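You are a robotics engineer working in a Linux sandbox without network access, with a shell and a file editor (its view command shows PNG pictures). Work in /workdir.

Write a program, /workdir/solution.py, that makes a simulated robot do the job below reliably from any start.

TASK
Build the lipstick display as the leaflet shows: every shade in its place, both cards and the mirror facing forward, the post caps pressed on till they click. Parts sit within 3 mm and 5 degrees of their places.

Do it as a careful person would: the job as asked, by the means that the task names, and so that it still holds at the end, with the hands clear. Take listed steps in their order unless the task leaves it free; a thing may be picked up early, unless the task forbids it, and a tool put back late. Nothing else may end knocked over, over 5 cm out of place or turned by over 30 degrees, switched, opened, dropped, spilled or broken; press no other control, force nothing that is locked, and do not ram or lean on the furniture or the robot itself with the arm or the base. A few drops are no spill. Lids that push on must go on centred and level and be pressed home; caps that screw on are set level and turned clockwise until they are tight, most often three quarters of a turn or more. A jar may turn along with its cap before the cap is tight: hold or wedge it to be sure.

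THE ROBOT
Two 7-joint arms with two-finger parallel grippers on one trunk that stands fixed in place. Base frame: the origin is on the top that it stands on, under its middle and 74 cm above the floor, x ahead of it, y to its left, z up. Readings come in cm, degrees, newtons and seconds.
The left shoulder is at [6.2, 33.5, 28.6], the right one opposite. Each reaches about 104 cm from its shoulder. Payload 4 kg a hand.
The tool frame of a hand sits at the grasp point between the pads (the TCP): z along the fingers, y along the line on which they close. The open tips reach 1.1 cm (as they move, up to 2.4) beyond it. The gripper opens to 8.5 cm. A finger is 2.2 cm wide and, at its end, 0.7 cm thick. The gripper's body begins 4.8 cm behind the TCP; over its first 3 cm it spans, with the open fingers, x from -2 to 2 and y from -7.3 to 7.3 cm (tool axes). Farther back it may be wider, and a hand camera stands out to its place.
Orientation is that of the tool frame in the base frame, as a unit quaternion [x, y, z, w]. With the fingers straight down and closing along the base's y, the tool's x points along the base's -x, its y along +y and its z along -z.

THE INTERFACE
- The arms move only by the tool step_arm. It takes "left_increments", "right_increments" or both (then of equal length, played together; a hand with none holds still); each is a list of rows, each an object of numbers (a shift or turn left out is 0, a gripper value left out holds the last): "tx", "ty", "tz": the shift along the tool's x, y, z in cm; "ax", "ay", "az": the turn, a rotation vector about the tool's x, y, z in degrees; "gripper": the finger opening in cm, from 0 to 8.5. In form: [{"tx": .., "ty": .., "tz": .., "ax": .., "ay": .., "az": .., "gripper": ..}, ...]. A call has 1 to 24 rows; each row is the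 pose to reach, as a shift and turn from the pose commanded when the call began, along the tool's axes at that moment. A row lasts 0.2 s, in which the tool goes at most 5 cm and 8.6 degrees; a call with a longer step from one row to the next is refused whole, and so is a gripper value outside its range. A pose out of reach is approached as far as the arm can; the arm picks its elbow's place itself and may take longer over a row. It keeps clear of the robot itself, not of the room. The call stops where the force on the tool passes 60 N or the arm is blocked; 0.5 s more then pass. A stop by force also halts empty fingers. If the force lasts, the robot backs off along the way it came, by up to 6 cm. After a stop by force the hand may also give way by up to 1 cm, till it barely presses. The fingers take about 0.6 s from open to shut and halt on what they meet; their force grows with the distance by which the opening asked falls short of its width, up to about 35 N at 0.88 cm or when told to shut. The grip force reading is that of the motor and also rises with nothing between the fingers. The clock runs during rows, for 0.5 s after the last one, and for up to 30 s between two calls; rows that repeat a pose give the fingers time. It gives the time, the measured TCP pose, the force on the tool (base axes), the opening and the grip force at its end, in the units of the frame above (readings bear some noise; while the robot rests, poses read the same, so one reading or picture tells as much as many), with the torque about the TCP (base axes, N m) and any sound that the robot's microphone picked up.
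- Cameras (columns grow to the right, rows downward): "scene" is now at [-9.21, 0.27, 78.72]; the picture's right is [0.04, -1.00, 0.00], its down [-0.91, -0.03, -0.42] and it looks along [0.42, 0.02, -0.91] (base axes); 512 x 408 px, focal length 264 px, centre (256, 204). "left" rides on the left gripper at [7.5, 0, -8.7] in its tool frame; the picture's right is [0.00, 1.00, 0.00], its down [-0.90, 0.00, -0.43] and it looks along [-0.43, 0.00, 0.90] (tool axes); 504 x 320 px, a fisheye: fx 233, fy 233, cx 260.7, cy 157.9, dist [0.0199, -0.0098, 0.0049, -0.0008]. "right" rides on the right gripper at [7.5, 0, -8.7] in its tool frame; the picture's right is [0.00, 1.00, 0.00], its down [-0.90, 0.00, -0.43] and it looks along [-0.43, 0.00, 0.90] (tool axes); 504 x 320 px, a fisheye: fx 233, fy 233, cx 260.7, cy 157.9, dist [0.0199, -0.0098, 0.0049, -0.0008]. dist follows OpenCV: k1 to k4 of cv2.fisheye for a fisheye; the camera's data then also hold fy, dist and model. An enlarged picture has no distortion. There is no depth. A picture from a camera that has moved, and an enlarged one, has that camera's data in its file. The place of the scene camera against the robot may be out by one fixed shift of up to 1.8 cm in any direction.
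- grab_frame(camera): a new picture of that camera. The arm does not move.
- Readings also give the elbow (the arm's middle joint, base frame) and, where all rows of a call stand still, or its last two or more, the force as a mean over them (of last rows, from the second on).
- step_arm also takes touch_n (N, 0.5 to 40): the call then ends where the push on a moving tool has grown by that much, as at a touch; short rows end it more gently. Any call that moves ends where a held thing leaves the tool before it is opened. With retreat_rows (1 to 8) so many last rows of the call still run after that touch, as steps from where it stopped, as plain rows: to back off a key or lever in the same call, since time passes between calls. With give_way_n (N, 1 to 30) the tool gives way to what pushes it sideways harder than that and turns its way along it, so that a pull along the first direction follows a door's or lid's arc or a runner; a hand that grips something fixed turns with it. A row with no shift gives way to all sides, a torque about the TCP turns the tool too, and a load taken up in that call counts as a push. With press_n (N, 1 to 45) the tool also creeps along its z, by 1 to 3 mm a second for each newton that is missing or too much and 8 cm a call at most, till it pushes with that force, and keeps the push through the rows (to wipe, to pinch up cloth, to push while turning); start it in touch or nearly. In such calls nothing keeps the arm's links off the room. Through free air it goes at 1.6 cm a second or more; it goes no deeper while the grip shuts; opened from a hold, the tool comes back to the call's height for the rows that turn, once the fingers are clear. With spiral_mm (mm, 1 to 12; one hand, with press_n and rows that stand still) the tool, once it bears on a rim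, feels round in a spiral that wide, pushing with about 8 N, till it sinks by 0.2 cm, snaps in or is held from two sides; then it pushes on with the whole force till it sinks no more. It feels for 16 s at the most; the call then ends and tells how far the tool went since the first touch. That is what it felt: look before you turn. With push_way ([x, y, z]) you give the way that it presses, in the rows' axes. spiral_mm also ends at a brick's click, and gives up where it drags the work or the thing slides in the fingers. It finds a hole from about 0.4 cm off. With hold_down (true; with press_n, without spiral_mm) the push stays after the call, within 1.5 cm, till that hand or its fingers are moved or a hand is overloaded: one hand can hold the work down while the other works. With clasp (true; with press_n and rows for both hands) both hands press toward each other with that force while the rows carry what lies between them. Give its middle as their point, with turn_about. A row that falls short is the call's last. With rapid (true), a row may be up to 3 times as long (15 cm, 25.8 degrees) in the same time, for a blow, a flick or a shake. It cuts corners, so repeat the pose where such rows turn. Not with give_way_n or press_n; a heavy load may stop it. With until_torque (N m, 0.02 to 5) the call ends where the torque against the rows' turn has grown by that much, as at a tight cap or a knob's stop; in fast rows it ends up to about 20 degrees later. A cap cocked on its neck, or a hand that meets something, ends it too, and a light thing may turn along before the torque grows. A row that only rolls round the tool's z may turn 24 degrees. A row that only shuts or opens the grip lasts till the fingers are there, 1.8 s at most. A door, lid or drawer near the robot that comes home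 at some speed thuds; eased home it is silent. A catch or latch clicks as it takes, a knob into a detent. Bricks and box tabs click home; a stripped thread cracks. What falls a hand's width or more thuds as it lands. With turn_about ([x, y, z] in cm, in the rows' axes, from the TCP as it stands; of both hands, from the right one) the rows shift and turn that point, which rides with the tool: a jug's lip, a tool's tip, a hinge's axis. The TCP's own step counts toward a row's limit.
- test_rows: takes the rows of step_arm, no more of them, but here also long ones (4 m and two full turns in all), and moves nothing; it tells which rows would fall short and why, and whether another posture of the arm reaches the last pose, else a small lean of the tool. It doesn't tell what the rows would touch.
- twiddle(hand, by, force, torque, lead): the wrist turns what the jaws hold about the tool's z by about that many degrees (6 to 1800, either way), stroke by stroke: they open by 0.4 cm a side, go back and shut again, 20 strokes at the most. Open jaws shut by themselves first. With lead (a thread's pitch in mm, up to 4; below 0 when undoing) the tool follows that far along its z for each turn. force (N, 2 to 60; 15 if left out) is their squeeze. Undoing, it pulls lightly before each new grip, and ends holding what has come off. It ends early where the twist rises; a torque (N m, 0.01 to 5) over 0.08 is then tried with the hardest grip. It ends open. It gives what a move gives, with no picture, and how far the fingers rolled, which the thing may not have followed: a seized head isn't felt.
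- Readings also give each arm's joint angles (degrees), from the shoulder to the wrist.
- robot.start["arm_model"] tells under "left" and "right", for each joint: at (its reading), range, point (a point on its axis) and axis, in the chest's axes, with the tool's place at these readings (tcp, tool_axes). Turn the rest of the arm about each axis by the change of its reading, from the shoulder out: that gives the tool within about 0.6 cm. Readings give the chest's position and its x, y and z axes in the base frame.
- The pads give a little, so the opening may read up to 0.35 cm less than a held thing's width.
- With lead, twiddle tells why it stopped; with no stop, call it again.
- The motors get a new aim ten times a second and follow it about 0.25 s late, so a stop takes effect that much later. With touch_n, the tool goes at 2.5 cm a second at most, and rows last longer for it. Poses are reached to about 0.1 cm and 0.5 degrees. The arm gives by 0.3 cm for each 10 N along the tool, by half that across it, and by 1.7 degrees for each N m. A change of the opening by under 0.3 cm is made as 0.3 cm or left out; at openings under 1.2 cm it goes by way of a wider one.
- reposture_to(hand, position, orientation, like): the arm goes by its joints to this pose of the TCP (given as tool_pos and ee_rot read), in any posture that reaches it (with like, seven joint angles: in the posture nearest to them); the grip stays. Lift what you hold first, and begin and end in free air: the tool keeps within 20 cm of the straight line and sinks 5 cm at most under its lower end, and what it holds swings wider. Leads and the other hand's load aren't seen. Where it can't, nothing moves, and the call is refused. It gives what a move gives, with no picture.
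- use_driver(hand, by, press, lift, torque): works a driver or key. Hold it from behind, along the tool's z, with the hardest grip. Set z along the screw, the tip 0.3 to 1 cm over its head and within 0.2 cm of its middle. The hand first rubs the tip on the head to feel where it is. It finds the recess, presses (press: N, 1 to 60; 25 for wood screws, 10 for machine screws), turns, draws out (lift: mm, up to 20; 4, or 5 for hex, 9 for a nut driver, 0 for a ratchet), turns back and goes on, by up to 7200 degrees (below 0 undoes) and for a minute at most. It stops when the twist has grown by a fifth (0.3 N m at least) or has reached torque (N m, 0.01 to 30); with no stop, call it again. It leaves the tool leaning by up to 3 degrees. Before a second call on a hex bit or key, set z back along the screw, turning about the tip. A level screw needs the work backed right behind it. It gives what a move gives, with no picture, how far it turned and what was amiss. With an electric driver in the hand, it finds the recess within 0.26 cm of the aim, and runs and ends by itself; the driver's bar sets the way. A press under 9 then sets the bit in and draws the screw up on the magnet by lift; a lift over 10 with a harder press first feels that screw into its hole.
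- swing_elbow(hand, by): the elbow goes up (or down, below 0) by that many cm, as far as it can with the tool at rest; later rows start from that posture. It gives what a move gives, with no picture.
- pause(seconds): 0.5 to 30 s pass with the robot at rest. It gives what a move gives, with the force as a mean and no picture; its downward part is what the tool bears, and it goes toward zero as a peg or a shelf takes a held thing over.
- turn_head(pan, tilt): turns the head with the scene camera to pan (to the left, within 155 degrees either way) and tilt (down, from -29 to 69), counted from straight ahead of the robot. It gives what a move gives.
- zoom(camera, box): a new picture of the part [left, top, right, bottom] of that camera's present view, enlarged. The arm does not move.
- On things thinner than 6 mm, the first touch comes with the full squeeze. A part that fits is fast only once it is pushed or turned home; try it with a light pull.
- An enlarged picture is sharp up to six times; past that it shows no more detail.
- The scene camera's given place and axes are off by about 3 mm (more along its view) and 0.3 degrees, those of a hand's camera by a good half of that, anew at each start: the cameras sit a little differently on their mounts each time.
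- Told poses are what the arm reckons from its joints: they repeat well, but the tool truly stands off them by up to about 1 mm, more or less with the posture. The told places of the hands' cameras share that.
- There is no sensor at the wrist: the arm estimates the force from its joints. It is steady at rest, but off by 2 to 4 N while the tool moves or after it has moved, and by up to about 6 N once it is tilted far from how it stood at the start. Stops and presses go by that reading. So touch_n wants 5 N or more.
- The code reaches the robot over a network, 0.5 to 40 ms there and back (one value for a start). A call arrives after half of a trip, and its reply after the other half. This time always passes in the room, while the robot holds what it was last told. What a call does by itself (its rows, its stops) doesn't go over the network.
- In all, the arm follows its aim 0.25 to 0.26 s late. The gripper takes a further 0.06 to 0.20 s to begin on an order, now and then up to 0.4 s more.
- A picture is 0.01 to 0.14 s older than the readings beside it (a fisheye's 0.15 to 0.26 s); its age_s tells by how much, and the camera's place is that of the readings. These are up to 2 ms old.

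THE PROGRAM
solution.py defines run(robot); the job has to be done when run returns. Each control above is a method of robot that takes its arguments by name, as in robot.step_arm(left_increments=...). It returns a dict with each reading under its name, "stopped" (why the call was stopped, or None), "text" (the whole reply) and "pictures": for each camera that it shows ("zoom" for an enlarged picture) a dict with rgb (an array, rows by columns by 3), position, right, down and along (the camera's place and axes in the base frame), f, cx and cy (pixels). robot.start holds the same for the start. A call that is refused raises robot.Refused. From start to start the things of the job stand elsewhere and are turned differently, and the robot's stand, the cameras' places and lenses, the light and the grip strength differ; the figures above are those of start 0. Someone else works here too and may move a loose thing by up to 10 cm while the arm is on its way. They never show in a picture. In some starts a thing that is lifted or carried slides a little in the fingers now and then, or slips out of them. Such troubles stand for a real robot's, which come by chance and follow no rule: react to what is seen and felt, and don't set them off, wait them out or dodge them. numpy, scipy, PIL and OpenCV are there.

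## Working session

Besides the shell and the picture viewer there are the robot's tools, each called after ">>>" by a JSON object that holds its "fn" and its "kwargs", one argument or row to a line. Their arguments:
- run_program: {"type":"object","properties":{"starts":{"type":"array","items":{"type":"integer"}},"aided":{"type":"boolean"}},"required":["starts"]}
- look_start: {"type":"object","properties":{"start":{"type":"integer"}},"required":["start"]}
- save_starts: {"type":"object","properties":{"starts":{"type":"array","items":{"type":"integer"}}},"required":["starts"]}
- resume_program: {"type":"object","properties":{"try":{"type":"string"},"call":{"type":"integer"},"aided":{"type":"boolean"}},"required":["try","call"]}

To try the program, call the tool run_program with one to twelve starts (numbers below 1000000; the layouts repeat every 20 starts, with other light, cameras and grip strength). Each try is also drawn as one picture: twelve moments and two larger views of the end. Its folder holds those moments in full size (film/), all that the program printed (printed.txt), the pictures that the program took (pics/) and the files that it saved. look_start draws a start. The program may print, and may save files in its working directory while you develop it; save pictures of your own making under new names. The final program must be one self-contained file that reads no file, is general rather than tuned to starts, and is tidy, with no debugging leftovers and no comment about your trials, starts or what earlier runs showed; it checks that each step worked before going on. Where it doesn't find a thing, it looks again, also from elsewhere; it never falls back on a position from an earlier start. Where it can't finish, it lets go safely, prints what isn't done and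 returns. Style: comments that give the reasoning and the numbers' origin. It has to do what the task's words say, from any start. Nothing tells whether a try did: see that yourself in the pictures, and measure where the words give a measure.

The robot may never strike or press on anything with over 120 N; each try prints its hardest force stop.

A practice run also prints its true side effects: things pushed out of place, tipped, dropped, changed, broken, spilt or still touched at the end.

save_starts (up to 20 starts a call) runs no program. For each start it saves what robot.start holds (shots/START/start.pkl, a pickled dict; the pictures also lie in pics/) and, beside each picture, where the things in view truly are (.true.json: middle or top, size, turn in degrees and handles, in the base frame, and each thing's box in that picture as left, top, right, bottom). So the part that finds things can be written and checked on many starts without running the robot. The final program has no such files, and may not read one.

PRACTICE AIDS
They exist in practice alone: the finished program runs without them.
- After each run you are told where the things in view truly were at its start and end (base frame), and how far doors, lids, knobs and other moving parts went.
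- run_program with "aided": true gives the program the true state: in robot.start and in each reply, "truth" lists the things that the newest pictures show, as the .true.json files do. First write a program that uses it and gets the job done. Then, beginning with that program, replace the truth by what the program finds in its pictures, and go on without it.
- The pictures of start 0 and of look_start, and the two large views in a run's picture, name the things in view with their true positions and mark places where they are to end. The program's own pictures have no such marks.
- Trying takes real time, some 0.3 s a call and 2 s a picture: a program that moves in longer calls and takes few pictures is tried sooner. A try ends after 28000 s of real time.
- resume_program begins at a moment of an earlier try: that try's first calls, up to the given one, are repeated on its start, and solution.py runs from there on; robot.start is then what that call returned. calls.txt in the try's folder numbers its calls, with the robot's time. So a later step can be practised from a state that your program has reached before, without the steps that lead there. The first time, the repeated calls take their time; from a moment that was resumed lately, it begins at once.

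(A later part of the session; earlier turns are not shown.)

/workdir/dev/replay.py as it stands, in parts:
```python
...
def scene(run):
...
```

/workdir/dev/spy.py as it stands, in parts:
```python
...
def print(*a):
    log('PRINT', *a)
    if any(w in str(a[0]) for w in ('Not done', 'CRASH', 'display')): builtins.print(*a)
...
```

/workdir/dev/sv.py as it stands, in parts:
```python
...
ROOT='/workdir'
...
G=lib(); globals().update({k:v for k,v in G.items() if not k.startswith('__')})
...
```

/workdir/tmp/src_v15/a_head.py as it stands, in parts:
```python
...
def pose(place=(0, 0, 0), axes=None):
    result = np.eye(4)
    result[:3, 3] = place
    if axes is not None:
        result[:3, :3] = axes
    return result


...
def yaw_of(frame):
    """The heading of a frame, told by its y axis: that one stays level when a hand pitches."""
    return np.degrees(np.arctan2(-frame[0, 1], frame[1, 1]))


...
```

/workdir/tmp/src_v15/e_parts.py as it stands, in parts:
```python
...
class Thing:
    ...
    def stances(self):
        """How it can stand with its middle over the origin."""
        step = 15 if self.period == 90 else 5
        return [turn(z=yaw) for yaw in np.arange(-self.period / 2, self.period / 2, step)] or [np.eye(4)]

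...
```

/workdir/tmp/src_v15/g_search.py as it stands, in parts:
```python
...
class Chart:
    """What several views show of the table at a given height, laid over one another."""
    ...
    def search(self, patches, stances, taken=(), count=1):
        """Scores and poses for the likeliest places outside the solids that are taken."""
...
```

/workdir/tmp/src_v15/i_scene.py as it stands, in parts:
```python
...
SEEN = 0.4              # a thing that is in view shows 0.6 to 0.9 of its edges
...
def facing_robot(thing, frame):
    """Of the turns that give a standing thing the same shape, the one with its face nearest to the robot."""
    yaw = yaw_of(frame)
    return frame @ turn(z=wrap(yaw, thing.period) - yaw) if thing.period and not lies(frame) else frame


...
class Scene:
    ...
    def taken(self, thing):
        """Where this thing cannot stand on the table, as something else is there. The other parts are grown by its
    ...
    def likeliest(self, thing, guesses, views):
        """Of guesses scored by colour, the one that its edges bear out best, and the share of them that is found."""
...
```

```bash
cd /workdir && ls dev; cat dev/mk.sh; echo ----; cat dev/resume.py; echo ----; cat dev/spy.py | head -150; echo ---; cat dev/mir.py
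```

```text
all.sh
bad1.py
bad2.py
bad5.py
base.py
brief.sh
bundle.py
cal1.py
card1.py
cfg.py
col1.py
col2.py
collect.py
d2.sh
det1.py
det2.py
det3.py
dry.py
dry2.py
dry3.py
dry4.py
dry5.py
e1.py
e2.py
e_tmp.py
ed.py
ends.py
exp_card.py
exp_card2.py
exp_drop.py
exp_drop2.py
exp_post.py
exp_slip.py
fk.py
force_drag.py
from.py
gaps.py
idc.py
idt.py
idv.py
inject.py
inject_card.py
inject_survey.py
last.sh
leaf1.py
lost.py
ly1.py
ly2.py
ly3.py
ly4.py
ly5.py
ly6.py
ly7.py
m1.py
m2.py
m3.py
m4.py
margins.py
meas1.py
meas2.py
meas3.py
measure_run.py
mir.py
mk.sh
mont.py
nov1.py
nov2.py
nov3.py
only.py
rec.py
reg2.py
replay.py
resume.py
sc1.py
sheet.py
slips.py
spy.py
st.py
sum.py
sv.py
sweeps.py
t1.py
t10.py
t11.py
t2.py
t3.py
t4.py
t5.py
t6.py
t7.py
t8.py
t9.py
t_plan.py
tools.py
v1.py
vf.py
#!/bin/bash
cd /workdir; cat src/*.py dev/spy.py "$@" > solution.py; python3 -m py_compile solution.py && echo ok
----

# resumes from a saved state: FROM = (run folder, call)
def survey(self):
    folder = f'/workdir/runs/{FROM[0]}'; s = pickle.load(open(f'{folder}/state{FROM[1]}.pkl', 'rb')); v = pickle.load(open(f'{folder}/views.pkl', 'rb'))
    for t, p in zip(self.things, s['poses']): t.pose = p
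    self.done = {self.things[i] for i in s['done']}
    for a, d in zip(self.arms, s['arms']):
        a.__dict__.update(d); a.obstacles = placed(self.leaflet.solids, self.leaflet.pose)
        if a.side == s['working']: self.working = a
    def unpack(d):
        w = View.__new__(View); w.__dict__ = dict(d); w.likenesses = {}; return w
    self.first_views, self.bare, self.table = [unpack(d) for d in v['views']], v['bare'], v['table']
Scene.survey = survey
_init = Arm.__init__
def init(self, robot, side):
    import glob
    st = next(st for f in sorted(glob.glob('/workdir/runs/*_' + FROM[0].split('_')[1] + '/start.pkl')) for st in [pickle.load(open(f, 'rb'))] if 'arm_model' in st and 'scene' in st['pictures'])
    now = robot.start
    class R: start = {**st, **{k: v for k, v in now.items() if k != 'pictures'}}
    _init(self, R, side); self.robot = robot
Arm.__init__ = init
----


# ---- development logging (not part of the final program)
import sys, pickle, traceback, builtins, re, time
np.set_printoptions(precision=2, suppress=True, linewidth=200)
LOG = open('log.txt', 'w'); STATE = dict(n=0, t=0, k=0); FITS = []
def log(*a):
    builtins.print(f"[{STATE['n']} {STATE['t']:.0f}s]", *a, file=LOG, flush=True)
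def print(*a):
    log('PRINT', *a)
    if any(w in str(a[0]) for w in ('Not done', 'CRASH', 'display')): builtins.print(*a)
def ps(F): return f"{F[:3,3]} yaw {yaw_of(F):.1f} tilt {tilt_of(F):.1f}"
class Spy:
    def __init__(s, r): s._r = r
    def __getattr__(s, k):
        a = getattr(s._r, k)
        if k in ('start', 'Refused'): return a
        def f(**kw):
            r = a(**kw); STATE['n'] += 1; STATE['t'] = r.get('time', STATE['t'])
            side = kw.get('hand') or ('left' if 'left_increments' in kw else 'right')
            extra = [l for l in r['text'].split('\n') if not re.match(r'(time|left_|right_|chest|head pan|left joints allow|right joints allow|stops so far)', l) and l.strip()]
            if k == 'step_arm':
                rows = kw[side + '_increments']; opts = {o: v for o, v in kw.items() if 'incr' not in o and o != 'push_way'}
                if opts or r['stopped'] or len(rows) == 1 and rows[0].get('gripper') == 0 or extra:
                    log(' step', side[0], len(rows), opts, 'pos', np.array(r[side + '_tool_pos']), 'F', np.array(r[side + '_ft_force']).round(1), np.array(r[side + '_ft_torque']), 'w', r[side + '_grip_width'], r[side + '_gripper_force'], '|', ' / '.join(extra).replace('the force on the tool changed by as much as was asked', 'TOUCH').split('; the commanded pose')[0][:300], 'HEARD' * ('heard' in r['text']))
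            elif k == 'test_rows':
                if 'every row' not in r['text']: log(' test', r['text'][:300])
            elif k in ('reposture_to',) or r.get('stopped') or k != 'zoom' and 'sound' in r['text'].lower(): log(' ', k, ' / '.join(extra)[:200], np.round(STATE.get(side, 0)), '->', np.round(r.get(side + '_joint angles', 0)), 'moved', np.array(r.get(side + '_tool_pos', 0)) - kw.get('position', 0))
            for s_ in ('left', 'right'): STATE[s_] = r.get(s_ + '_joint angles', STATE.get(s_))
            if r.get('truth'): STATE['truth'] = r['truth']
            return r
        return f
_fit = fit
def true_gap(th, F):
    if th is None or not STATE.get('truth'): return ''
    words = th.name.split(); mid = carry(F, (th.corners.min(0) + th.corners.max(0)) / 2)
    c = [o for o in STATE['truth'] if all(w in o['name'].split() for w in words)]
    if not c: return ''
    o = min(c, key=lambda o: norm(np.array(o['centre']) - mid))
    return f"TRUE gap {np.array(o['centre']) - mid} tilt {o.get('tilt')} yaw {o.get('yaw')}"
def pack(v):
    return {k: (v.rgb.astype('uint8') if k == 'rgb' else getattr(v, k)) for k in ('rgb', 'focal', 'middle', 'camera', 'hand', 'opening')}
PACKS = {}
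def fit(solids, frame, views, reach, screens=(), **kw):
    F, q = _fit(solids, frame, views, reach, screens, **kw)
    f = sys._getframe(1)
    if f.f_code.co_name == '<genexpr>': f = f.f_back
    who = f.f_code.co_name; L = f.f_locals
    th = L.get('thing') or getattr(L.get('hold'), 'thing', None)
    d = inverse(L['pads'] if who == 'regard' else frame) @ F
    if who != 'calibrate' and not (who == 'settle' and any(n in [x.name for x in traceback.extract_stack()] for n in ('guesses', 'identify', 'check_neighbours'))):
        T = F @ L['sits'] if who == 'regard' else F @ inverse(frame) @ L['guess'] if who == 'settle' else None
        who = f.f_back.f_code.co_name if who == 'settle' else who + '/' + f.f_back.f_back.f_code.co_name if who == 'regard' else who
        gap = true_gap(th, T) if T is not None else ''
        if not (who.startswith('regard') and reach[2] > 1):
            log(f' fit#{len(FITS)}', who, getattr(th, 'name', ''), 'd', d[:3, 3], turn_of(d), 'q', round(q, 2), gap)
        for v in views[:3]:
            if not hasattr(v, 'packed'): v.packed = pack(v)
        FITS.append(dict(who=who, name=getattr(th, 'name', ''), solids=[(s.shape, s.frame, s.half, s.sharp, s.bevel) for s in solids], frame=frame, result=F, reach=reach, q=q, T=T, gap=gap,
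                         screens=[(s.shape, s.frame, s.half, s.sharp, s.bevel) for s in screens], views=[v.packed for v in views[:3]]))
    return F, q
_regard = Handler.regard
def regard(self):
    h = self.hold; before = h.pose; ok = _regard(self); d = inverse(level(before) @ turn(z=yaw_of(h.arm.pose))) @ h.pose @ inverse(before) @ level(before) @ turn(z=yaw_of(h.arm.pose))
    log(' REGARD', h.thing.name, 'foot moved', d[:3, 3], turn_of(d), true_gap(h.thing, h.pose)); return ok
Handler.regard = regard
_plan_move = plan_move
def plan_move(arms, thing, *a, **kw):
    p = _plan_move(arms, thing, *a, **kw)
    if sys._getframe(1).f_code.co_name != 'choose' or not p: return p
    if p: log('PLAN', thing.name, ps(thing.pose), '->', p.arm.side, 'pick yaw', round(yaw_of(thing.pose @ p.spin @ p.grasp.hand)), 'to', p.place[:3, 3].round(), round(tilt_of(p.place)), 'put yaw', round(yaw_of(p.place @ p.grasp.hand)), 'lean', round(180 - tilt_of(p.grasp.hand)), 'cost', round(p.cost, 1))
    else: log('PLAN', thing.name, ps(thing.pose), 'none')
    return p
_calibrate = Scene.calibrate
def calibrate(self, arm, *a):
    _calibrate(self, arm, *a); d = inverse(CAMERA_MOUNT) @ arm.mount
    log('CAL', arm.side, d[:3, 3], turn_of(d), 'offset', arm.offset, 'base', ps(self.base.pose))
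Scene.calibrate = calibrate
_run = run
def run(robot):
    t0 = time.process_time(); pickle.dump(robot.start, open('start.pkl', 'wb'))
    try: _run(Spy(robot))
    except Exception: print('CRASH', traceback.format_exc()[-1500:])
    import resource; log('cpu', round(time.process_time() - t0), 'MB', resource.getrusage(resource.RUSAGE_SELF).ru_maxrss // 1000)
    pickle.dump(FITS, open('fits.pkl', 'wb'))

_find = Finder.find
def find(self, thing):
    try: _find(self, thing)
    finally:
        log('FIND', thing.name, 'none' if thing.pose is None else ps(thing.pose) + ' ' + true_gap(thing, thing.pose),
            [(o['centre'], o['tilt']) for o in STATE.get('truth', []) if all(w in o['name'].split() for w in thing.name.split())])
Finder.find = find

_identify = Finder.identify; IDS = []
def identify(self, thing, frames, views):
    ok = _identify(self, thing, frames, views)
    log(f'IDENT#{len(IDS)}', thing.name, len(views), len(frames), ps(frames[0]) if len(frames) else '', '->', ok and ps(thing.pose) + ' ' + true_gap(thing, thing.pose))
    d = dict(name=thing.name, guess=frames[0] if len(frames) else None, spot=STATE.get('spot'), ok=ok, views=[pack(v) for v in views], things=[t.pose for t in self.things], index=self.things.index(thing), truth=STATE.get('truth'))
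    pickle.dump(d, open(f'id{len(IDS)}.pkl', 'wb')); IDS.append(0)
    return ok
Finder.identify = identify
_circle_round = Finder.circle_round
def circle_round(self, thing, spot):
    STATE['spot'] = spot; log('CIRCLE', thing.name, spot); return _circle_round(self, thing, spot)
Finder.circle_round = circle_round
_travel = Scene.travel
def travel(self, arm, goal, *a):
    _travel(self, arm, goal, *a); d = inverse(goal) @ arm.pose
    if norm(d[:3, 3]) > 0.3 or norm(turn_of(d)) > 1: log(' TRAVEL off', d[:3, 3], turn_of(d))
Scene.travel = travel

_attempt = Builder.attempt
def attempt(self, thing, action):
    if not os.path.exists('views.pkl'): pickle.dump(dict(views=[pack(v) for v in self.first_views], bare=self.bare, table=self.table), open('views.pkl', 'wb'))
    pickle.dump(dict(poses=[t.pose for t in self.things], done=[self.things.index(t) for t in self.done], working=self.working and self.working.side,
                     arms=[dict(mount=a.mount, offset=a.offset, bias=a.bias, aim=a.aim, clicks=a.clicks) for a in self.arms]), open(f"state{STATE['n']}.pkl", 'wb'))
    log('ATTEMPT', thing.name); _attempt(self, thing, action)
import os
Builder.attempt = attempt
---
from dry import *
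class Stop(Exception): pass
for n in map(int,sys.argv[1:]):
    b=setup(n,0); b.survey=lambda:None
    def attempt(thing,action,old=b.attempt):
        if thing is b.mirror: raise Stop
        old(thing,action)
    b.attempt=attempt
    try: b.build()
    except Stop: pass
    m=b.mirror; cloud=b.cloud(m); place=b.base.pose@shift(*MIRROR_PLACE,FLOOR); print(n,'base',b.base.pose[:2,3],'working',b.working.side)
    for arm in b.arms:
        for g in m.grasps:
            put=strain(arm,place@g.hand,1.4,cloud); pick=max(strain(arm,m.pose@g.hand,1.9,cloud),0)
            if put<np.inf:
                h=place@g.hand
                print('  ',arm.side,'yaw',round(yaw_of(h)),'z',h[2,3].round(1),'lean',h[:2,2].round(2),'put',round(put,1),'pick',round(pick,1),'gap',round(clearance(hand_solids(1.4),h,cloud),2),'wrist',wrist_of(h).round(0), 'fold',norm(wrist_of(h)-arm.shoulder).round(1))
```

```bash
cd /workdir && cat src/e_parts.py | sed -n 1,330p; sed -n 700,765p runs/067_start75/calls.txt | awk '{printf "%s %s %s; ", $1,$2,$4}'; echo; sed -n 800,850p runs/067_start75/calls.txt | awk '{printf "%s %s %s; ", $1,$2,$4}'
```

```text
def finger_reach(opening):
    """How far the fingertips reach beyond the TCP: they swing on links of 5.75 cm, from 1.1 cm when open to 2.4."""
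    return np.sqrt(5.75 ** 2 - (3.7 - (8.54 - opening) / 2) ** 2) - 3.3


@lru_cache
def finger_solids(opening):
    """The fingers and the body between them in the tool frame, as measured in pictures that the other hand took."""
    tip, inner = finger_reach(opening), opening / 2
    solids = [box(3.8, 8.4, -9.7, -4.8)]
    for side in (1, -1):
        solids += [box(2.2, 0.7, tip - 0.7, tip, y=side * (inner + 0.35)),
                   box(2.2, 1.35, tip - 4.4, tip - 0.7, y=side * (inner + 0.675)),
                   box(2.8, 2.4, tip - 5.6, tip - 4.3, y=side * (inner + 1.5))]
        # Each finger's two links, as bars between their joints.
        for depth, *joints in ((2.8, (inner + 2.4, tip - 5.1), (6.05, -7.3)),
                               (3.8, (inner + 0.7, tip - 4.6), (1.3, -6.7))):
            start, end = (np.array([0, side * y, z]) for y, z in joints)
            lean = np.degrees(np.arctan2(start[1] - end[1], end[2] - start[2]))
            solids.append(Solid("box", shift(*(start + end) / 2) @ turn(x=lean),
                                np.array([depth / 2, 0.6, norm(end - start) / 2 + 0.45])))
    return solids


@lru_cache
def hand_solids(opening):
    """The fingers, the wrist, a counterweight and the two cameras."""
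    return finger_solids(opening) + [drum(7.5, -13, -9.7), drum(9.2, -35.5, -13), box(2.5, 2.6, -12, -8, x=-4.25),
                                     box(6.1, 2.6, -12.5, -9, x=6.75), box(4.1, 9.2, -18, -13, x=5.75)]


def moving_hand_solids(first, last):
    """The hand while its fingers go from one opening to another: as they close, their tips reach farther."""
    narrow, wide = sorted((round(first, 1), round(last, 1)))
    return hand_solids(wide) + ([box(2.2, wide + 1.4, -4.8, finger_reach(narrow))] if wide > narrow + 0.3 else [])


# ---------------------------------------------------------------------------------------------------------------------
# The things of the job, as measured in enlarged pictures. A thing's frame lies at the middle of its foot, with z up
# and its face toward -x.
# ---------------------------------------------------------------------------------------------------------------------

# Red, green and blue as shares of those of the bare table.
COLOURS = {"red": (0.99, 0.30, 0.32), "orange": (1.2, 0.57, 0.46), "pink": (1.18, 0.74, 0.95),
           "purple": (0.5, 0.33, 0.48), "beige": (1.03, 0.76, 0.64), "brown": (0.56, 0.39, 0.34),
           "gold": (1.1, 0.92, 0.55), "rose": (1.11, 0.92, 0.96), "wood": (0.72, 0.6, 0.45)}
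# The shades from left to right, as the leaflet's view from above shows them.
LIPSTICK_SHADES = ("red", "orange", "pink", "purple", "beige", "brown")
GLOSS_SHADES = ("pink", "orange", "red", "purple")

# Heights over the table, or over a part's own foot.
BASE_TOP, SOCKET_TOP, FLOOR, RACK_TOP, RACK_FLOOR = 2.6, 3.8, 0.8, 2.3, 0.5
RISER_TOP, POST_TOP, CAP_TOP = 4.4, 16.0, 2.3
# The depths of a post's groove, of its peg in the cap and of the riser's holes.
GROOVE, PEG, HOLE = 7.2, 0.8, 1.8
# The middles of the holes in base, riser and rack.
RINGS = [(-4.2, 9 - 3.6 * i) for i in range(6)]
SOCKETS = [(6.2, 11.5), (6.2, -11.5)]
RISER_PLACE, POT_PLACE, MIRROR_PLACE, STRIP_PLACE = (1, 0), (0, 12.8), (0, -12.8), (-7.3, 0)
RISER_HOLES = [(0, 6 - 4 * i) for i in range(4)]
RACK_PLACES = [(0, 8.5), (0, 2.5), (0, -7), (4.3, 0), (-4.3, 0)]     # the posts, mirror, header card and shade strip
QUARTERS = (0, 90, 180, 270)


@dataclass
class Patch:
    """Points of a thing that show a colour, or with wanted=False points beside it that show any other."""
    colour: str
    points: np.ndarray
    wanted: bool = True


@dataclass
class Grasp:
    hand: np.ndarray        # the tool's pose in the thing's frame
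    width: float
    cost: float


@dataclass(eq=False)
class Thing:
    name: str
    solids: list
    patches: list = ()          # the colours by which it is found while it stands
    grasps: list = ()           # the grasps for when it stands
    period: float = 360.0       # the turn about z after which it has the same shape; 0 if it is round
    slack: tuple = (1.3, 4)     # how much sliding and swinging between the pads to look for in a picture
    sides: list = ((90, 0),)    # how else it can rest: tipped by the first angle, after a turn about z by the second
    tells: list = ()            # patches that tell its ends, sides or shade apart however it rests
    low_grasps: list = ()       # the grasps for when it lies
    marks: list = ()            # outlines that tell its sides apart
    pose: np.ndarray = None     # None while it is held or lost
    haunts: tuple = ()          # where to look first once it is lost

    @cached_property
    def skin(self):
        spacing = 0.5 if max(solid.half.max() for solid in self.solids) < 20 else 1.5
        return np.vstack([solid.skin(spacing) for solid in self.solids if solid.half.all()])

    @cached_property
    def corners(self):
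        return lattice(*zip(self.skin.min(0), self.skin.max(0)))

    @cached_property
    def middle(self):
        return self.corners.mean(0)

    @cached_property
    def size(self):
        return np.ptp(self.corners, axis=0)

    @property
    def flat(self):
        return self.size[0] < 0.5

    @property
    def fallen(self):
        return lies(self.pose)

    def stances(self):
        """How it can stand with its middle over the origin."""
        step = 15 if self.period == 90 else 5
        return [turn(z=yaw) for yaw in np.arange(-self.period / 2, self.period / 2, step)] or [np.eye(4)]

    def resting(self, sides, step):
        """How it can rest on these sides with its middle over the origin."""
        frames = [turn(y=tilt) @ turn(z=roll) @ shift(*-self.middle) for tilt, roll in sides]
        frames = [shift(z=-carry(frame, self.skin)[:, 2].min()) @ frame for frame in frames]
        yaws = np.arange(-90, 90 if self.flat else 270, step)       # print aside, half a turn leaves a card the same
        return [turn(z=yaw) @ frame
                for frame in frames for yaw in (yaws if self.period or abs(frame[2, 2]) < 0.5 else [0])]

    def flipped(self, *axis):
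        """Half a turn about this axis through the middle of its body."""
        return self.solids[0].frame @ turn(*np.multiply(axis, 180)) @ inverse(self.solids[0].frame)

    def spins(self):
        """The turns that make no difference to how it is held or placed."""
        return [turn(z=yaw) for yaw in range(0, 360, {0: 15, 180: 180}.get(self.period, 360))]


def lies(frame):
    return tilt_of(frame) > 45


def grasps(width, yaws, heights, pitches=(0, 10, -10, 20, -20, 30, -30, 40, 50), offset=0.0):
    """Grasps from above with the fingertips at one of the heights (the first holds best), upright or leaning about
    the middle of the pads' last 1.8 cm. offset moves the hand along the thing toward its camera's side."""
    return sorted((Grasp(shift(z=height + 0.9) @ turn(z=yaw) @ shift(x=-offset) @ fingers_down(0, pitch)
                         @ shift(z=0.9 - finger_reach(width)), width, abs(pitch) / 15 + 0.5 * rank)
                   for yaw in yaws for rank, height in enumerate(heights) for pitch in pitches),
                  key=lambda grasp: grasp.cost)


def low_grasps(width, yaws, heights, thickness=None, pitches=(45, 60, 70, 90, 120, 140)):
    """Grasps across a lying thing, best at the first of the heights. Those that lean to its top share the quarter turn
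    between taking it and setting it upright; the others only get it out of a tight place. Lying or standing, the
    corners of the fingertips, 1.1 cm from their middle, stay 0.2 cm over the table."""
    result = []
    for height, yaw, pitch, sign in itertools.product(heights, yaws, pitches, (1, -1)):
        sine, cosine = np.abs([np.sin(np.radians(pitch)), np.cos(np.radians(pitch))])
        past_axis = min(((thickness or width) / 2 - 0.2 - 1.1 * cosine) / sine, 0.9)
        middle = max(height, 0.2 + 1.1 * sine + past_axis * cosine) if pitch < 90 else height
        hand = shift(z=middle) @ fingers_down(yaw, sign * pitch) @ shift(z=past_axis - finger_reach(width))
        result.append(Grasp(hand, width, heights.index(height) / 2))
    return result


def end_grasps(width, yaws, length):
    """Grasps from end to end for a lying thing that has no room at its sides."""
    return [Grasp(shift(z=length / 2) @ fingers_down(yaw, 90) @ turn(z=roll)
                  @ shift(z=width / 2 - 0.3 - finger_reach(length)), length, 1) for yaw in yaws for roll in (90, -90)]


def lipstick(shade):
    """A tube with a chamfered top; the four outlines are the edges of its gold band and its label."""
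    solids = [drum(2.08, 0.1, 7.04), drum(1.93, 7.04, 7.2, sharp=False), drum(1.78, 7.2, 7.2)]
    top = [Patch(shade, circle(0.35, 7.2, count=6)), Patch(shade, circle(0.8, 7.2)),
           Patch(shade, circle(1.45, 7.2), False), Patch(shade, circle(2.2, 7.2), False),
           Patch("gold", circle(0.85, 7.8), False)]
    tells = [Patch(shade, np.vstack([circle(1.04, z) for z in (1, 2, 5.5, 6.5)] + [circle(0.5, 7.2)])),
             Patch("gold", circle(1.04, 2.88, count=24))]
    return Thing(f"{shade} lipstick", solids + [drum(2.08, z, z) for z in (2.96, 3.27, 3.55, 4.65)], top,
                 grasps(2.1, [0], (5.0, 5.7)), period=0, tells=tells,
                 low_grasps=low_grasps(2.1, [0], (4.8, 6.3, 3.0, 1.0)) + end_grasps(2.1, [0], 7.2))


def gloss(shade):
    """A square bottle with a gold lid that has a dot of the shade on top."""
    solids = [box(1.9, 1.9, 0, 5.28, bevel=0.18), box(1.9, 1.9, 5.2, 7.8, bevel=0.18), drum(1.4, 7.8, 7.8)]
    top = [Patch(shade, circle(0.35, 7.8, count=6)), Patch("gold", lattice((-0.7, 0.7), (-0.7, 0.7), [7.8])),
           Patch(shade, circle(1.1, 7.8), False)]
    tells = [Patch(shade, np.vstack([circle(0.95, z, count=4) for z in (0.5, 1.3, 2.1)] + [circle(0.35, 7.8)])),
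             Patch("gold", np.vstack([circle(0.95, z, count=4) for z in (5.7, 6.5, 7.3)] + [circle(1, 7.8, count=8)]))]
    return Thing(f"{shade} gloss", solids, top, grasps(1.9, QUARTERS, (5.7, 6.3)), period=90,
                 tells=tells, low_grasps=low_grasps(1.9, (0, 180), (6.2, 3.8, 1.2)) + end_grasps(1.9, (0, 180), 7.8))


def cap():
    """A dome over a short drum; only the drum gives the pads a hold."""
    solids = [drum(2.4, 0, 2.2, bevel=1.2), *placed([drum(0.76, 0, 0)], turn(x=180))]
    top = [Patch("dark", circle(0.7, 1.3, count=8)), Patch("bare", circle(2.2, 1.3)),
           Patch("dark", circle(2.2, 1.3), False)]
    tells = [Patch("dark", np.vstack([circle(0.8, 0), circle(1.2, 0.7), circle(0.7, 1.98)]))]
    standing = grasps(2.4, [0], [0.25], [0]) + grasps(2.4, [0], [0.65], (20, -20, 30, 40, 50))
    return Thing("post cap", solids, top, standing, period=0, slack=(1.0, 0), sides=((90, 0), (142, 0), (180, 0)),
                 tells=tells, low_grasps=low_grasps(2.4, [0], [0.7]) + end_grasps(2.4, [0], CAP_TOP))


def pot():
    """The wands fill its mouth; from above their tips look speckled."""
    solids = [drum(3.62, 0, 5.4), drum(3.3, 5.4, 5.4), drum(2.9, 5.4, 6.8, sharp=False)]
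    top = [Patch("speckled", circle(0.4, 6.0, count=6)), Patch("speckled", circle(1.0, 6.0)),
           Patch("bare", circle(2.6, 5.3)), Patch("speckled", circle(2.9, 5.3), False),
           Patch("tinted", circle(1.0, 6.0), False)]
    return Thing("wand pot", solids, top, grasps(3.6, [0], (3.0, 3.6)), period=0,
                 tells=[Patch("speckled", circle(1.45, 6.0))], low_grasps=low_grasps(3.6, [0], (3.6, 1.3)))


def riser():
    """From its side or its top, it is turned onto its end first and from there onto its foot."""
    holes, on_end = [y for _, y in RISER_HOLES], shift(0, 8.5, RISER_TOP / 2) @ turn(x=90)
    by_end = [Grasp(on_end @ grasp.hand, grasp.width, grasp.cost)
              for width, yaws, thickness in ((RISER_TOP, (0, 180), 4.0), (4.0, (90, 270), RISER_TOP))
              for grasp in low_grasps(width, yaws, (14.5, 8.5, 2.5), thickness, (30, 45, 60, 90, 120))]
    solids = [box(4, 17, 0, RISER_TOP)] + [box(2.04, 2.04, RISER_TOP, RISER_TOP, y=y) for y in holes]
    top = [*(Patch("rose", lattice([x], range(-8, 9, 2), [RISER_TOP])) for x in (-1.5, 1.5)),
           *(Patch("rose", lattice((-1, 0, 1), [y], [RISER_TOP])) for y in (-7.8, 0, 7.8)),
           Patch("rose", lattice((-0.5, 0.5), holes, [RISER_TOP]), False),
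           Patch("rose", lattice((-2.6, 2.6), range(-8, 9, 2), [RISER_TOP]), False)]
    return Thing("gloss riser", solids, top, grasps(4.0, (90, 270), [2.7]), period=180,
                 sides=((90, 0), (180, 0), (90, 90)), low_grasps=by_end)


def post():
    """Its groove is on its -y side."""
    solids = [box(2, 2.41, 0, POST_TOP, bevel=0.16), drum(0.69, POST_TOP, 16.7), drum(0.56, 16.78, 16.78),
              box(0.5, 0.66, POST_TOP, POST_TOP, y=-0.86)]
    top = [Patch("gold", lattice((-0.6, 0.6), (-0.7, 0, 0.7), [POST_TOP])), Patch("gold", circle(2.0, POST_TOP), False)]
    groove = Solid("box", shift(0, -1.205, POST_TOP - GROOVE / 2) @ turn(x=90), np.array([0.25, GROOVE / 2, 0]))
    lying = [grasp for width, yaws, thickness in ((2.4, (0, 180), 2.0), (2.0, (90, 270), 2.4))
             for grasp in low_grasps(width, yaws, (10, 13, 6, 3, 15, 1), thickness, (45, 60, 70, 90, 120))]
    return Thing("post", solids, top, grasps(2.0, (90, 270), [13.0]), sides=[(90, roll) for roll in QUARTERS],
                 low_grasps=lying, marks=[groove])


def card(name, length, height, overlap, row, swatches):
    """The hand's camera sees a held card edge-on. With the card's end 1 cm beyond the camera, the end of its top edge
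    stands out as one clean outline; its height and slope do not show. The swatches are printed at the height row on
    its face, and its back is blank."""
    end, ys = length / 2, np.add.outer(swatches, (-1, 0, 1)).ravel()
    tells = [Patch("tinted", lattice([x], ys, (z - 0.15, z + 0.15)), x < 0)
             for x, z in ((-0.15, row), (0.15, row), (0.15, height - row))]
    return Thing(name, [box(0.3, length, 0, height)], slack=(0, 0), tells=tells,
                 sides=[(tilt, 0) for tilt in (45, 68, 90, 112, 135)],
                 grasps=grasps(0.3, (90, 270), [height - overlap], (0, -5, -10, -20), end - 8.5) +
                 grasps(0.3, (90, 270), [height - overlap], [8], end - 9.1),
                 low_grasps=[grasp for offset, pitches in ((end - 8.5, (0, -20)), (-2, (0, 20, -20)), (-6, (0, 20, 40)))
                             for grasp in grasps(0.3, (90, 270), [height - 1.3], pitches, offset)])


def mirror():
    """Stem and back are rose. The hand's camera sees only the rim of a held mirror, the same however it has swung."""
    disc = Solid("drum", shift(z=9.2) @ turn(y=90), np.array([2.97, 2.97, 0.4]))
    tells = [Patch("rose", lattice([x], (-1.5, 0, 1.5), (7.7, 9.2, 10.7)), x > 0) for x in (0.4, -0.4)]
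    return Thing("mirror", [box(0.8, 1.38, 0, 6.3), disc], slack=(1.3, 0), sides=((90, 0), (90, 180)), tells=tells,
                 grasps=grasps(0.8, (90, 270), (9.3, 10.0), (0, 10, 20, 30, 40, -10, -20, -30)),
                 low_grasps=low_grasps(1.38, (0, 180), (3.5, 1.2), 0.8) + low_grasps(5.94, (0, 180), [9.2], 0.8, [90]))


def base():
    """Black, with the rims of its holes as outlines. The row of six tinted rings marks it."""
    solids = [box(17, 32, 0, BASE_TOP), box(4.16, 17.16, BASE_TOP, BASE_TOP, *RISER_PLACE),
              box(0.42, 21.8, BASE_TOP, BASE_TOP, *STRIP_PLACE), drum(3.76, BASE_TOP, BASE_TOP, *POT_PLACE),
              box(0.9, 1.5, BASE_TOP, BASE_TOP, *MIRROR_PLACE)]
    solids += [drum(diameter, BASE_TOP, BASE_TOP, *place) for place in RINGS for diameter in (2.96, 2.38)]
    for place in SOCKETS:
        solids += [box(3.32, 3.72, BASE_TOP, SOCKET_TOP, *place), box(2.12, 2.52, SOCKET_TOP, SOCKET_TOP, *place)]
    rings = np.vstack([circle(1.34, BASE_TOP, *place) for place in RINGS])
    beyond = np.vstack([circle(1.34, BASE_TOP, -4.2, y) for y in (12.6, -12.6)])
    return Thing("base", solids, [Patch("tinted", rings[i:i + 24]) for i in (0, 24, 48)] +
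                 [Patch("tinted", np.vstack([circle(0.6, BASE_TOP, *place, 4) for place in RINGS]), False),
                  Patch("tinted", beyond, False),
                  Patch("dark", lattice((-8, -6.4, -2, 4, 7.5), (-15, -7.2, 0, 7.2, 15), [BASE_TOP]))])


def rack():
    """The wooden block in which posts, cards and mirror stand at first."""
    beside = [lattice((-7, 7), range(-12, 13, 4), [RACK_TOP]), lattice(range(-4, 5, 2), (-14, 14), [RACK_TOP])]
    bolts = [drum(1.2, RACK_TOP, 2.8, y=y, sharp=False) for y in (11.3, -11.3)]
    slots = [box(0.42, 21.9, RACK_TOP, RACK_TOP, x) for x in (4.3, -4.3)]
    return Thing("rack", [box(11, 25, 0, RACK_TOP), *bolts, *slots],
                 [Patch("wood", lattice((-5, -2.5, 2.5, 5), ys, [RACK_TOP])) for ys in ((-12, -11), (-4, 4), (11, 12))]
                 + [Patch("wood", np.vstack(beside), False)])


def leaflet():
    """An A3 sheet on a stand, leaning back by 30 degrees. The black view from above, low on its right, marks it."""
    def on_sheet(ys, zs):
        return carry(turn(y=30), lattice([0], ys, zs))

    across = (-19, -16, -13.4, -11, -7.8)
    return Thing("leaflet", placed([box(2.4, 44, -1, 30.7, x=0.4)], turn(y=30)),
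                 [Patch("dark", on_sheet(across, (1.75, 7.5))),
                  Patch("dark", on_sheet((-18.8, -7.8), (2.9, 4.6, 6.35))),
                  Patch("dark", on_sheet((-3, -1, 1, 3), (2.3, 2.9))),
                  Patch("dark", on_sheet((-20.3, -6.2), (1.75, 4.6, 7.5)), False),
                  Patch("dark", on_sheet(across, (0.6, 10.4)), False)])


def robot_body(arms):
    """The arms' columns and the mast of the head, with 0.5 cm to spare."""
    columns = [drum(width, low, high, *arm.shoulder[:2]) for arm in arms
               for width, low, high in ((10.4, 0, 19), (14, 19, 36))]
    pole = Solid("drum", shift(-7.5, 0, 41.5) @ turn(y=-13.4), np.array([2.5, 2.5, 33]))
    return Thing("robot", columns + [drum(11, 0, 4.5), box(19, 6, 0, 11, x=-2), pole], pose=np.eye(4))
700 824.2 step_arm; 701 825.2 pause; 702 825.3 zoom; 703 825.4 zoom; 704 826.1 step_arm; 705 826.8 step_arm; 706 829.5 step_arm; 707 832.0 step_arm; 708 833.0 pause; 709 833.0 zoom; 710 834.0 step_arm; 711 835.9 step_arm; 712 836.9 pause; 713 836.9 zoom; 714 837.3 test_rows; 715 838.2 step_arm; 716 843.7 step_arm; 717 845.2 step_arm; 718 846.6 swing_elbow; 719 848.7 reposture_to; 720 849.6 step_arm; 721 850.7 pause; 722 850.8 test_rows; 723 851.0 test_rows; 724 851.7 step_arm; 725 857.0 step_arm; 726 862.4 step_arm; 727 864.5 step_arm; 728 865.7 swing_elbow; 729 868.4 step_arm; 730 869.4 pause; 731 870.4 pause; 732 870.4 zoom; 733 871.2 step_arm; 734 873.7 step_arm; 735 874.7 pause; 736 874.7 zoom; 737 875.7 step_arm; 738 876.8 step_arm; 739 877.8 pause; 740 877.8 zoom; 741 879.4 step_arm; 742 879.5 test_rows; 743 880.4 step_arm; 744 885.9 step_arm; 745 888.2 step_arm; 746 889.0 swing_elbow; 747 890.5 step_arm; 748 891.5 pause; 749 891.5 zoom; 750 892.5 step_arm; 751 893.5 pause; 752 893.5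 zoom; 753 893.6 zoom; 754 894.4 step_arm; 755 895.1 step_arm; 756 897.6 step_arm; 757 900.1 step_arm; 758 901.1 pause; 759 901.1 zoom; 760 902.1 step_arm; 761 904.1 step_arm; 762 905.1 pause; 763 905.1 zoom; 764 905.9 test_rows; 765 906.9 test_rows; 
800 957.6 step_arm; 801 962.9 step_arm; 802 967.0 step_arm; 803 967.9 swing_elbow; 804 969.0 step_arm; 805 970.0 pause; 806 970.0 zoom; 807 970.1 zoom; 808 970.9 step_arm; 809 975.4 step_arm; 810 976.4 pause; 811 976.5 zoom; 812 977.4 step_arm; 813 978.1 step_arm; 814 979.1 pause; 815 979.1 zoom; 816 979.2 zoom; 817 980.0 step_arm; 818 980.9 step_arm; 819 983.6 step_arm; 820 985.8 step_arm; 821 986.8 pause; 822 986.9 zoom; 823 988.2 step_arm; 824 990.1 step_arm; 825 990.2 test_rows; 826 990.2 test_rows; 827 991.3 step_arm; 828 992.6 step_arm; 829 993.4 swing_elbow; 830 995.3 reposture_to; 831 996.5 step_arm; 832 997.5 pause; 833 998.5 pause; 834 998.5 zoom; 835 998.9 test_rows; 836 999.0 test_rows; 837 999.9 step_arm; 838 1003.6 step_arm; 839 1004.4 swing_elbow; 840 1006.0 step_arm; 841 1007.0 pause; 842 1008.0 pause; 843 1008.0 zoom; 844 1008.7 step_arm; 845 1012.1 step_arm; 846 1013.1 pause; 847 1013.1 zoom; 848 1013.9 step_arm; 849 1015.5 step_arm; 850 1016.5 pause; 
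```

```bash
cd /workdir && cat dev/replay.py; echo -----; cat dev/dry.py; echo ----; cat dev/all.sh
```

```text
# redo the survey of a pure run from its pictures
from sv import *
def load(run):
    d=f'{ROOT}/runs/{run}'
    P=sorted((int(os.path.basename(f).split('_')[0]),f) for f in glob.glob(d+'/pics/*_zoom.json'))[:60]; V=[]
    for n,f in P:
        j=json.load(open(f)); j['rgb']=np.array(Image.open(f[:-4]+'png').convert('RGB')); c=camera_pose(j)
        V.append(View(j,c,c@inverse(CAMERA_MOUNT),8.5))
    return V
def scene(run):
    V=load(run); st=pickle.load(open(ROOT+'/shots/0/start.pkl','rb'))
    class R: start=st
    S=Scene(R); views={S.arms[0]:V[:14],S.arms[1]:V[14:28]}
    chart=Chart(V[:28])
    for thing,reach in ((S.base,6),(S.rack,6),(S.leaflet,30)):
        score,thing.pose=chart.search(thing.patches,[turn(z=y) for y in range(-reach,reach+1,2)])[0]
    S.fill_rack()
    rest=V[28:]; cal=list(itertools.takewhile(lambda v:norm(v.hand[:2,3]-S.base.pose[:2,3])<4 and abs(v.hand[2,3]-26)<6.5,rest))
    ys=[wrap(yaw_of(v.hand)-yaw_of(S.base.pose)+1)%360 for v in cal]
    k=next(i for i in range(1,len(cal)) if ys[i]<ys[i-1]-5) if len(cal)!=16 else 8
    for arm,mine in zip(S.arms[::-1],(cal[:k],cal[k:])):
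        it=iter(mine); n=[0]
        arm.look=lambda pts:next(it); S.engage=lambda a:None; S.travel=lambda *a:None
        def can(*a): n[0]+=1; return n[0]<=len(mine)
        S.can_go=can; G['strain']=lambda *a:0; G['clearance']=lambda *a:9
        S.calibrate(arm,views[arm],arm is S.arms[-1])
    views=V[:28]
    S.rack.pose,_=fit(S.rack.solids[:1],S.rack.pose,views,(0.8,0.8,0,0,0,3)); S.fill_rack()
    return S,views
if __name__=='__main__':
    for run in sys.argv[1:]:
        S,views=scene(run); chart=Chart(views); print(run,'base',S.base.pose[:3,3],'rack',S.rack.pose[:3,3])
        for thing in S.loose:
            guesses=chart.search(thing.patches,thing.stances(),S.taken(thing),3)
            found,quality=S.likeliest(thing,guesses,views)
            print(f'  {thing.name:16}',found[:2,3] if found is not None else None,round(quality,2),[(round(s,2),tuple(g[:2,3].round(1).tolist()),round(S.settle(thing,g,nearest(views,g),.6,6)[1],2)) for s,g in guesses])
            thing.pose=facing_robot(thing,found) if quality>SEEN else None
-----
# dry run of the planning on stored layouts, with no robot:  python dry.py seed_count layouts...
from sv import *
import time, itertools
from dataclasses import replace
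G['print']=lambda *a:None
G['fit']=lambda solids,frame,*a:(frame,1)
class FakeRobot:
    class Refused(Exception): pass
    def __init__(s,n): s.start=pickle.load(open(f'{ROOT}/shots/0/start.pkl','rb'))
def fake(arm):
    arm.told=arm.pose
    def follow(way,step=4,grip=None,**o):
        for h in way:
            w=arm.wrist_turn(h); arm.told=h
            if w is not None: arm.reply[arm.side+'_joint angles']=[0]*6+[-arm.sign*w]
        if grip is not None: arm.reply[arm.side+'_grip_width']=grip or arm.want
        arm.reply['stopped']=None; return None
    arm.reply=dict(arm.reply); arm.follow=follow; arm.rest=lambda *a:None; arm.reaches=lambda way:all(arm.wrist_turn(h) is not None for h in way[-1:]); arm.look_round=lambda:[]; arm.call=lambda *a,**k:None; arm.note=lambda r:None
    def press(*a,**k): arm.clicks+=1
    arm.touch=lambda g,*a:(follow([g]),True)[1]; arm.press=press; arm.raise_elbow=lambda:None; arm.want=0
class Dry(Builder):
    def look_at(s,arm,*a):
        v=type('V',(),{})(); v.hand=arm.pose; return v
    def settle(s,thing,guess,*a,**k): return guess,1
    def identify(s,*a): return True
    def circle_round(s,*a): return []
    def regard(s): return True
    def sight(s,place,*a): return place
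    def level_out(s,*a): pass
    def overhang(s): return 0
    def check_hold(s): pass
    def sink(s,aim,depth): s.hold.arm.follow([s.hold.hand_at(aim)]); return True
    def take(s,thing,plan):
        plan.arm.want=plan.grasp.width; s.line+=f" {plan.arm.side[0]}{180-tilt_of(plan.grasp.hand):.0f}:{plan.cost:.0f}"; s.takes+=1; super().take(thing,plan)
def setup(n,seed=0):
    b=Dry(FakeRobot(0)); [fake(a) for a in b.arms]; b.line=''; b.takes=0
    big=pickle.load(open(f'{ROOT}/tmp/big{n}.pkl','rb')); sm=pickle.load(open(f'{ROOT}/tmp/small{n}.pkl','rb'))
    b.base.pose,b.rack.pose,b.leaflet.pose=big['base'],big['rack'],big['leaflet']; b.fill_rack()
    for a in b.arms: a.obstacles=placed(b.leaflet.solids,b.leaflet.pose)
    for t in b.loose: t.pose=sm[t.name+str(int(t is b.caps[1]))]
    f=f'{ROOT}/tmp/bare{n}.npy'
    if not os.path.exists(f): np.save(f,Chart([v for s,v in survey(n)[0]],TABLE_LOW,TABLE_HIGH).layer('bare',0))
    b.bare=np.load(f)
    rng=np.random.default_rng(seed); b0=[replace(t) for t in b.things]
    for t in b.loose if seed else ():
        for _ in range(30):
            a=rng.uniform(0,2*np.pi); P=shift(*rng.uniform(3,10)*np.array([np.cos(a),np.sin(a)]))@t.pose@turn(z=rng.uniform(-20,20))
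            if clearance(t.solids,shift(z=.2)@P,b.cloud(t),2.1)>2 and -8<P[0,3]<60 and abs(P[1,3])<68: t.pose=P; break
    feet=cloud_of(b0); b.table=cv2.convexHull(feet[feet[:,2]<1,:2].astype('float32'))
    for a in b.arms: a.follow([shift(z=36-a.pose[2,3])@a.pose]); b.working=None; b.park(a)
    return b
if __name__=='__main__':
  for seed in map(int,sys.argv[1].split(',')):
    for n in map(int,sys.argv[2:]):
        t0=time.time(); b=setup(n,seed)
        def pr(t): b.line+=f' [{t}]'
        G['print']=pr; b.survey=lambda:None; b.build()
        miss=[t.name for t in b.racked+b.loose if t not in b.done]
        if miss: b.line+=f' [MISSING {miss}]'
        if b.takes>19: b.line+=f' [takes {b.takes}]'
        print(n,seed,b.line if os.environ.get('V') else ''.join(__import__('re').findall(r'\[.*?\]',b.line)),round(time.time()-t0),flush=True)
----
#!/bin/bash
cd /workdir/dev; export OMP_NUM_THREADS=1 OPENBLAS_NUM_THREADS=1
python3 dry.py $1 0 2 4 6 8 10 12 14 16 18 > ../tmp/d1.txt 2>&1 &
python3 dry.py $1 1 3 5 7 9 11 13 15 17 19 > ../tmp/d2.txt 2>&1; wait; cat ../tmp/d1.txt ../tmp/d2.txt | awk '{ if (NF>3) print; else n++ } END {print n, "clean"}'
```

```bash
cd /workdir/dev && cat > m75.py <<'EOF'
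import replay as RP
from dry import *
S0=G['strain'],G['clearance']
import sv
real_fit=None
EOF
cat sv.py | head -30
cat > m75a.py <<'EOF'
from replay import *
run=sys.argv[1]
S,views=scene(run); chart=Chart(views)
for thing in S.loose:
    guesses=chart.search(thing.patches,thing.stances(),S.taken(thing),3)
    found,quality=S.likeliest(thing,guesses,views)
    thing.pose=facing_robot(thing,found) if quality>SEEN else None
pickle.dump([t.pose for t in S.things],open(f'{ROOT}/tmp/poses_{run}.pkl','wb'))
for t in S.things: print(t.name,None if t.pose is None else (t.pose[:3,3].round(2),round(yaw_of(t.pose),1)))
EOF
python3 m75a.py 067_start75
```

```text
import pickle,glob,sys,os,json
import numpy as np, cv2
from PIL import Image
ROOT='/workdir'
def lib():
    g={}
    for f in sorted(glob.glob(ROOT+'/src/*.py')):
        exec(compile(open(f).read(),f,'exec'),g)
    return g
G=lib(); globals().update({k:v for k,v in G.items() if not k.startswith('__')})
def unpack(d):
    v=View.__new__(View); v.__dict__=dict(d); v.likenesses={}; return v
def survey(n):
    f=glob.glob(f'{ROOT}/runs/0{"09" if n<10 else "10"}_start{n}/survey.pkl')[0]
    d=pickle.load(open(f,'rb')); T=[]
    for s,v,t in d:
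        for o in t or []:
            if not any(o['name']==p['name'] and np.hypot(*np.subtract(o['centre'],p['centre'])[:2])<.5 for p in T): T.append(o)
    return [(s,unpack(v)) for s,v,t in d],T
def u8(im): return np.clip(im,0,255).astype('uint8')
def save(im,f): Image.fromarray(u8(im)).save(ROOT+'/tmp/'+f)
def tile(ims,cols,scale=1):
    ims=[cv2.resize(u8(i),None,fx=scale,fy=scale,interpolation=cv2.INTER_AREA if scale<1 else cv2.INTER_CUBIC) for i in ims]
    h=max(i.shape[0] for i in ims); w=max(i.shape[1] for i in ims); cols=min(cols,len(ims))
    W=np.zeros((h*((len(ims)+cols-1)//cols),w*cols,3),'uint8')
    for j,i in enumerate(ims):
        if i.ndim==2: i=np.dstack([i]*3)
        W[(j//cols)*h:(j//cols)*h+i.shape[0],(j%cols)*w:(j%cols)*w+i.shape[1]]=i
    return W
def draw(v,solids,frame,scale=2,im=None,col=(0,255,0),gain=1,screens=(),crop=False):
robot (array([0., 0., 0.]), np.float64(-0.0))
base (array([22.97, -0.91,  0.  ]), np.float64(-0.0))
rack (array([31.99, 31.61,  0.  ]), np.float64(0.1))
leaflet (array([ 40.8, -37.4,   0. ]), np.float64(4.0))
post (array([31.98, 40.11,  0.5 ]), np.float64(0.1))
post (array([31.99, 34.11,  0.5 ]), np.float64(0.1))
mirror (array([32.  , 24.61,  0.5 ]), np.float64(0.1))
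header card (array([36.29, 31.62,  0.5 ]), np.float64(0.1))
shade strip (array([27.69, 31.61,  0.5 ]), np.float64(0.1))
gloss riser (array([45.04,  0.21,  0.  ]), np.float64(70.0))
pink gloss (array([ 25.27, -36.86,   0.  ]), np.float64(27.5))
orange gloss (array([ 29.82, -43.98,   0.  ]), np.float64(6.0))
red gloss (array([ 34.72, -13.31,   0.  ]), np.float64(10.3))
purple gloss (array([ 26.13, -30.64,   0.  ]), np.float64(-19.2))
red lipstick (array([ 13.08, -29.49,   0.  ]), np.float64(-0.0))
orange lipstick (array([ 25.97, -22.02,   0.  ]), np.float64(-0.0))
pink lipstick (array([ 18.6 , -25.79,   0.  ]), np.float64(-0.0))
purple lipstick (array([ -1.03, -38.4 ,   0.  ]), np.float64(-0.0))
beige lipstick (array([ 18.75, -38.23,   0.  ]), np.float64(-0.0))
brown lipstick (array([ 24.83, -48.55,   0.  ]), np.float64(-0.0))
wand pot (array([44.26, 27.25,  0.  ]), np.float64(-0.0))
post cap (array([11.56, 18.61,  0.  ]), np.float64(-0.0))
post cap (array([18.41, 27.91,  0.  ]), np.float64(-0.0))
```

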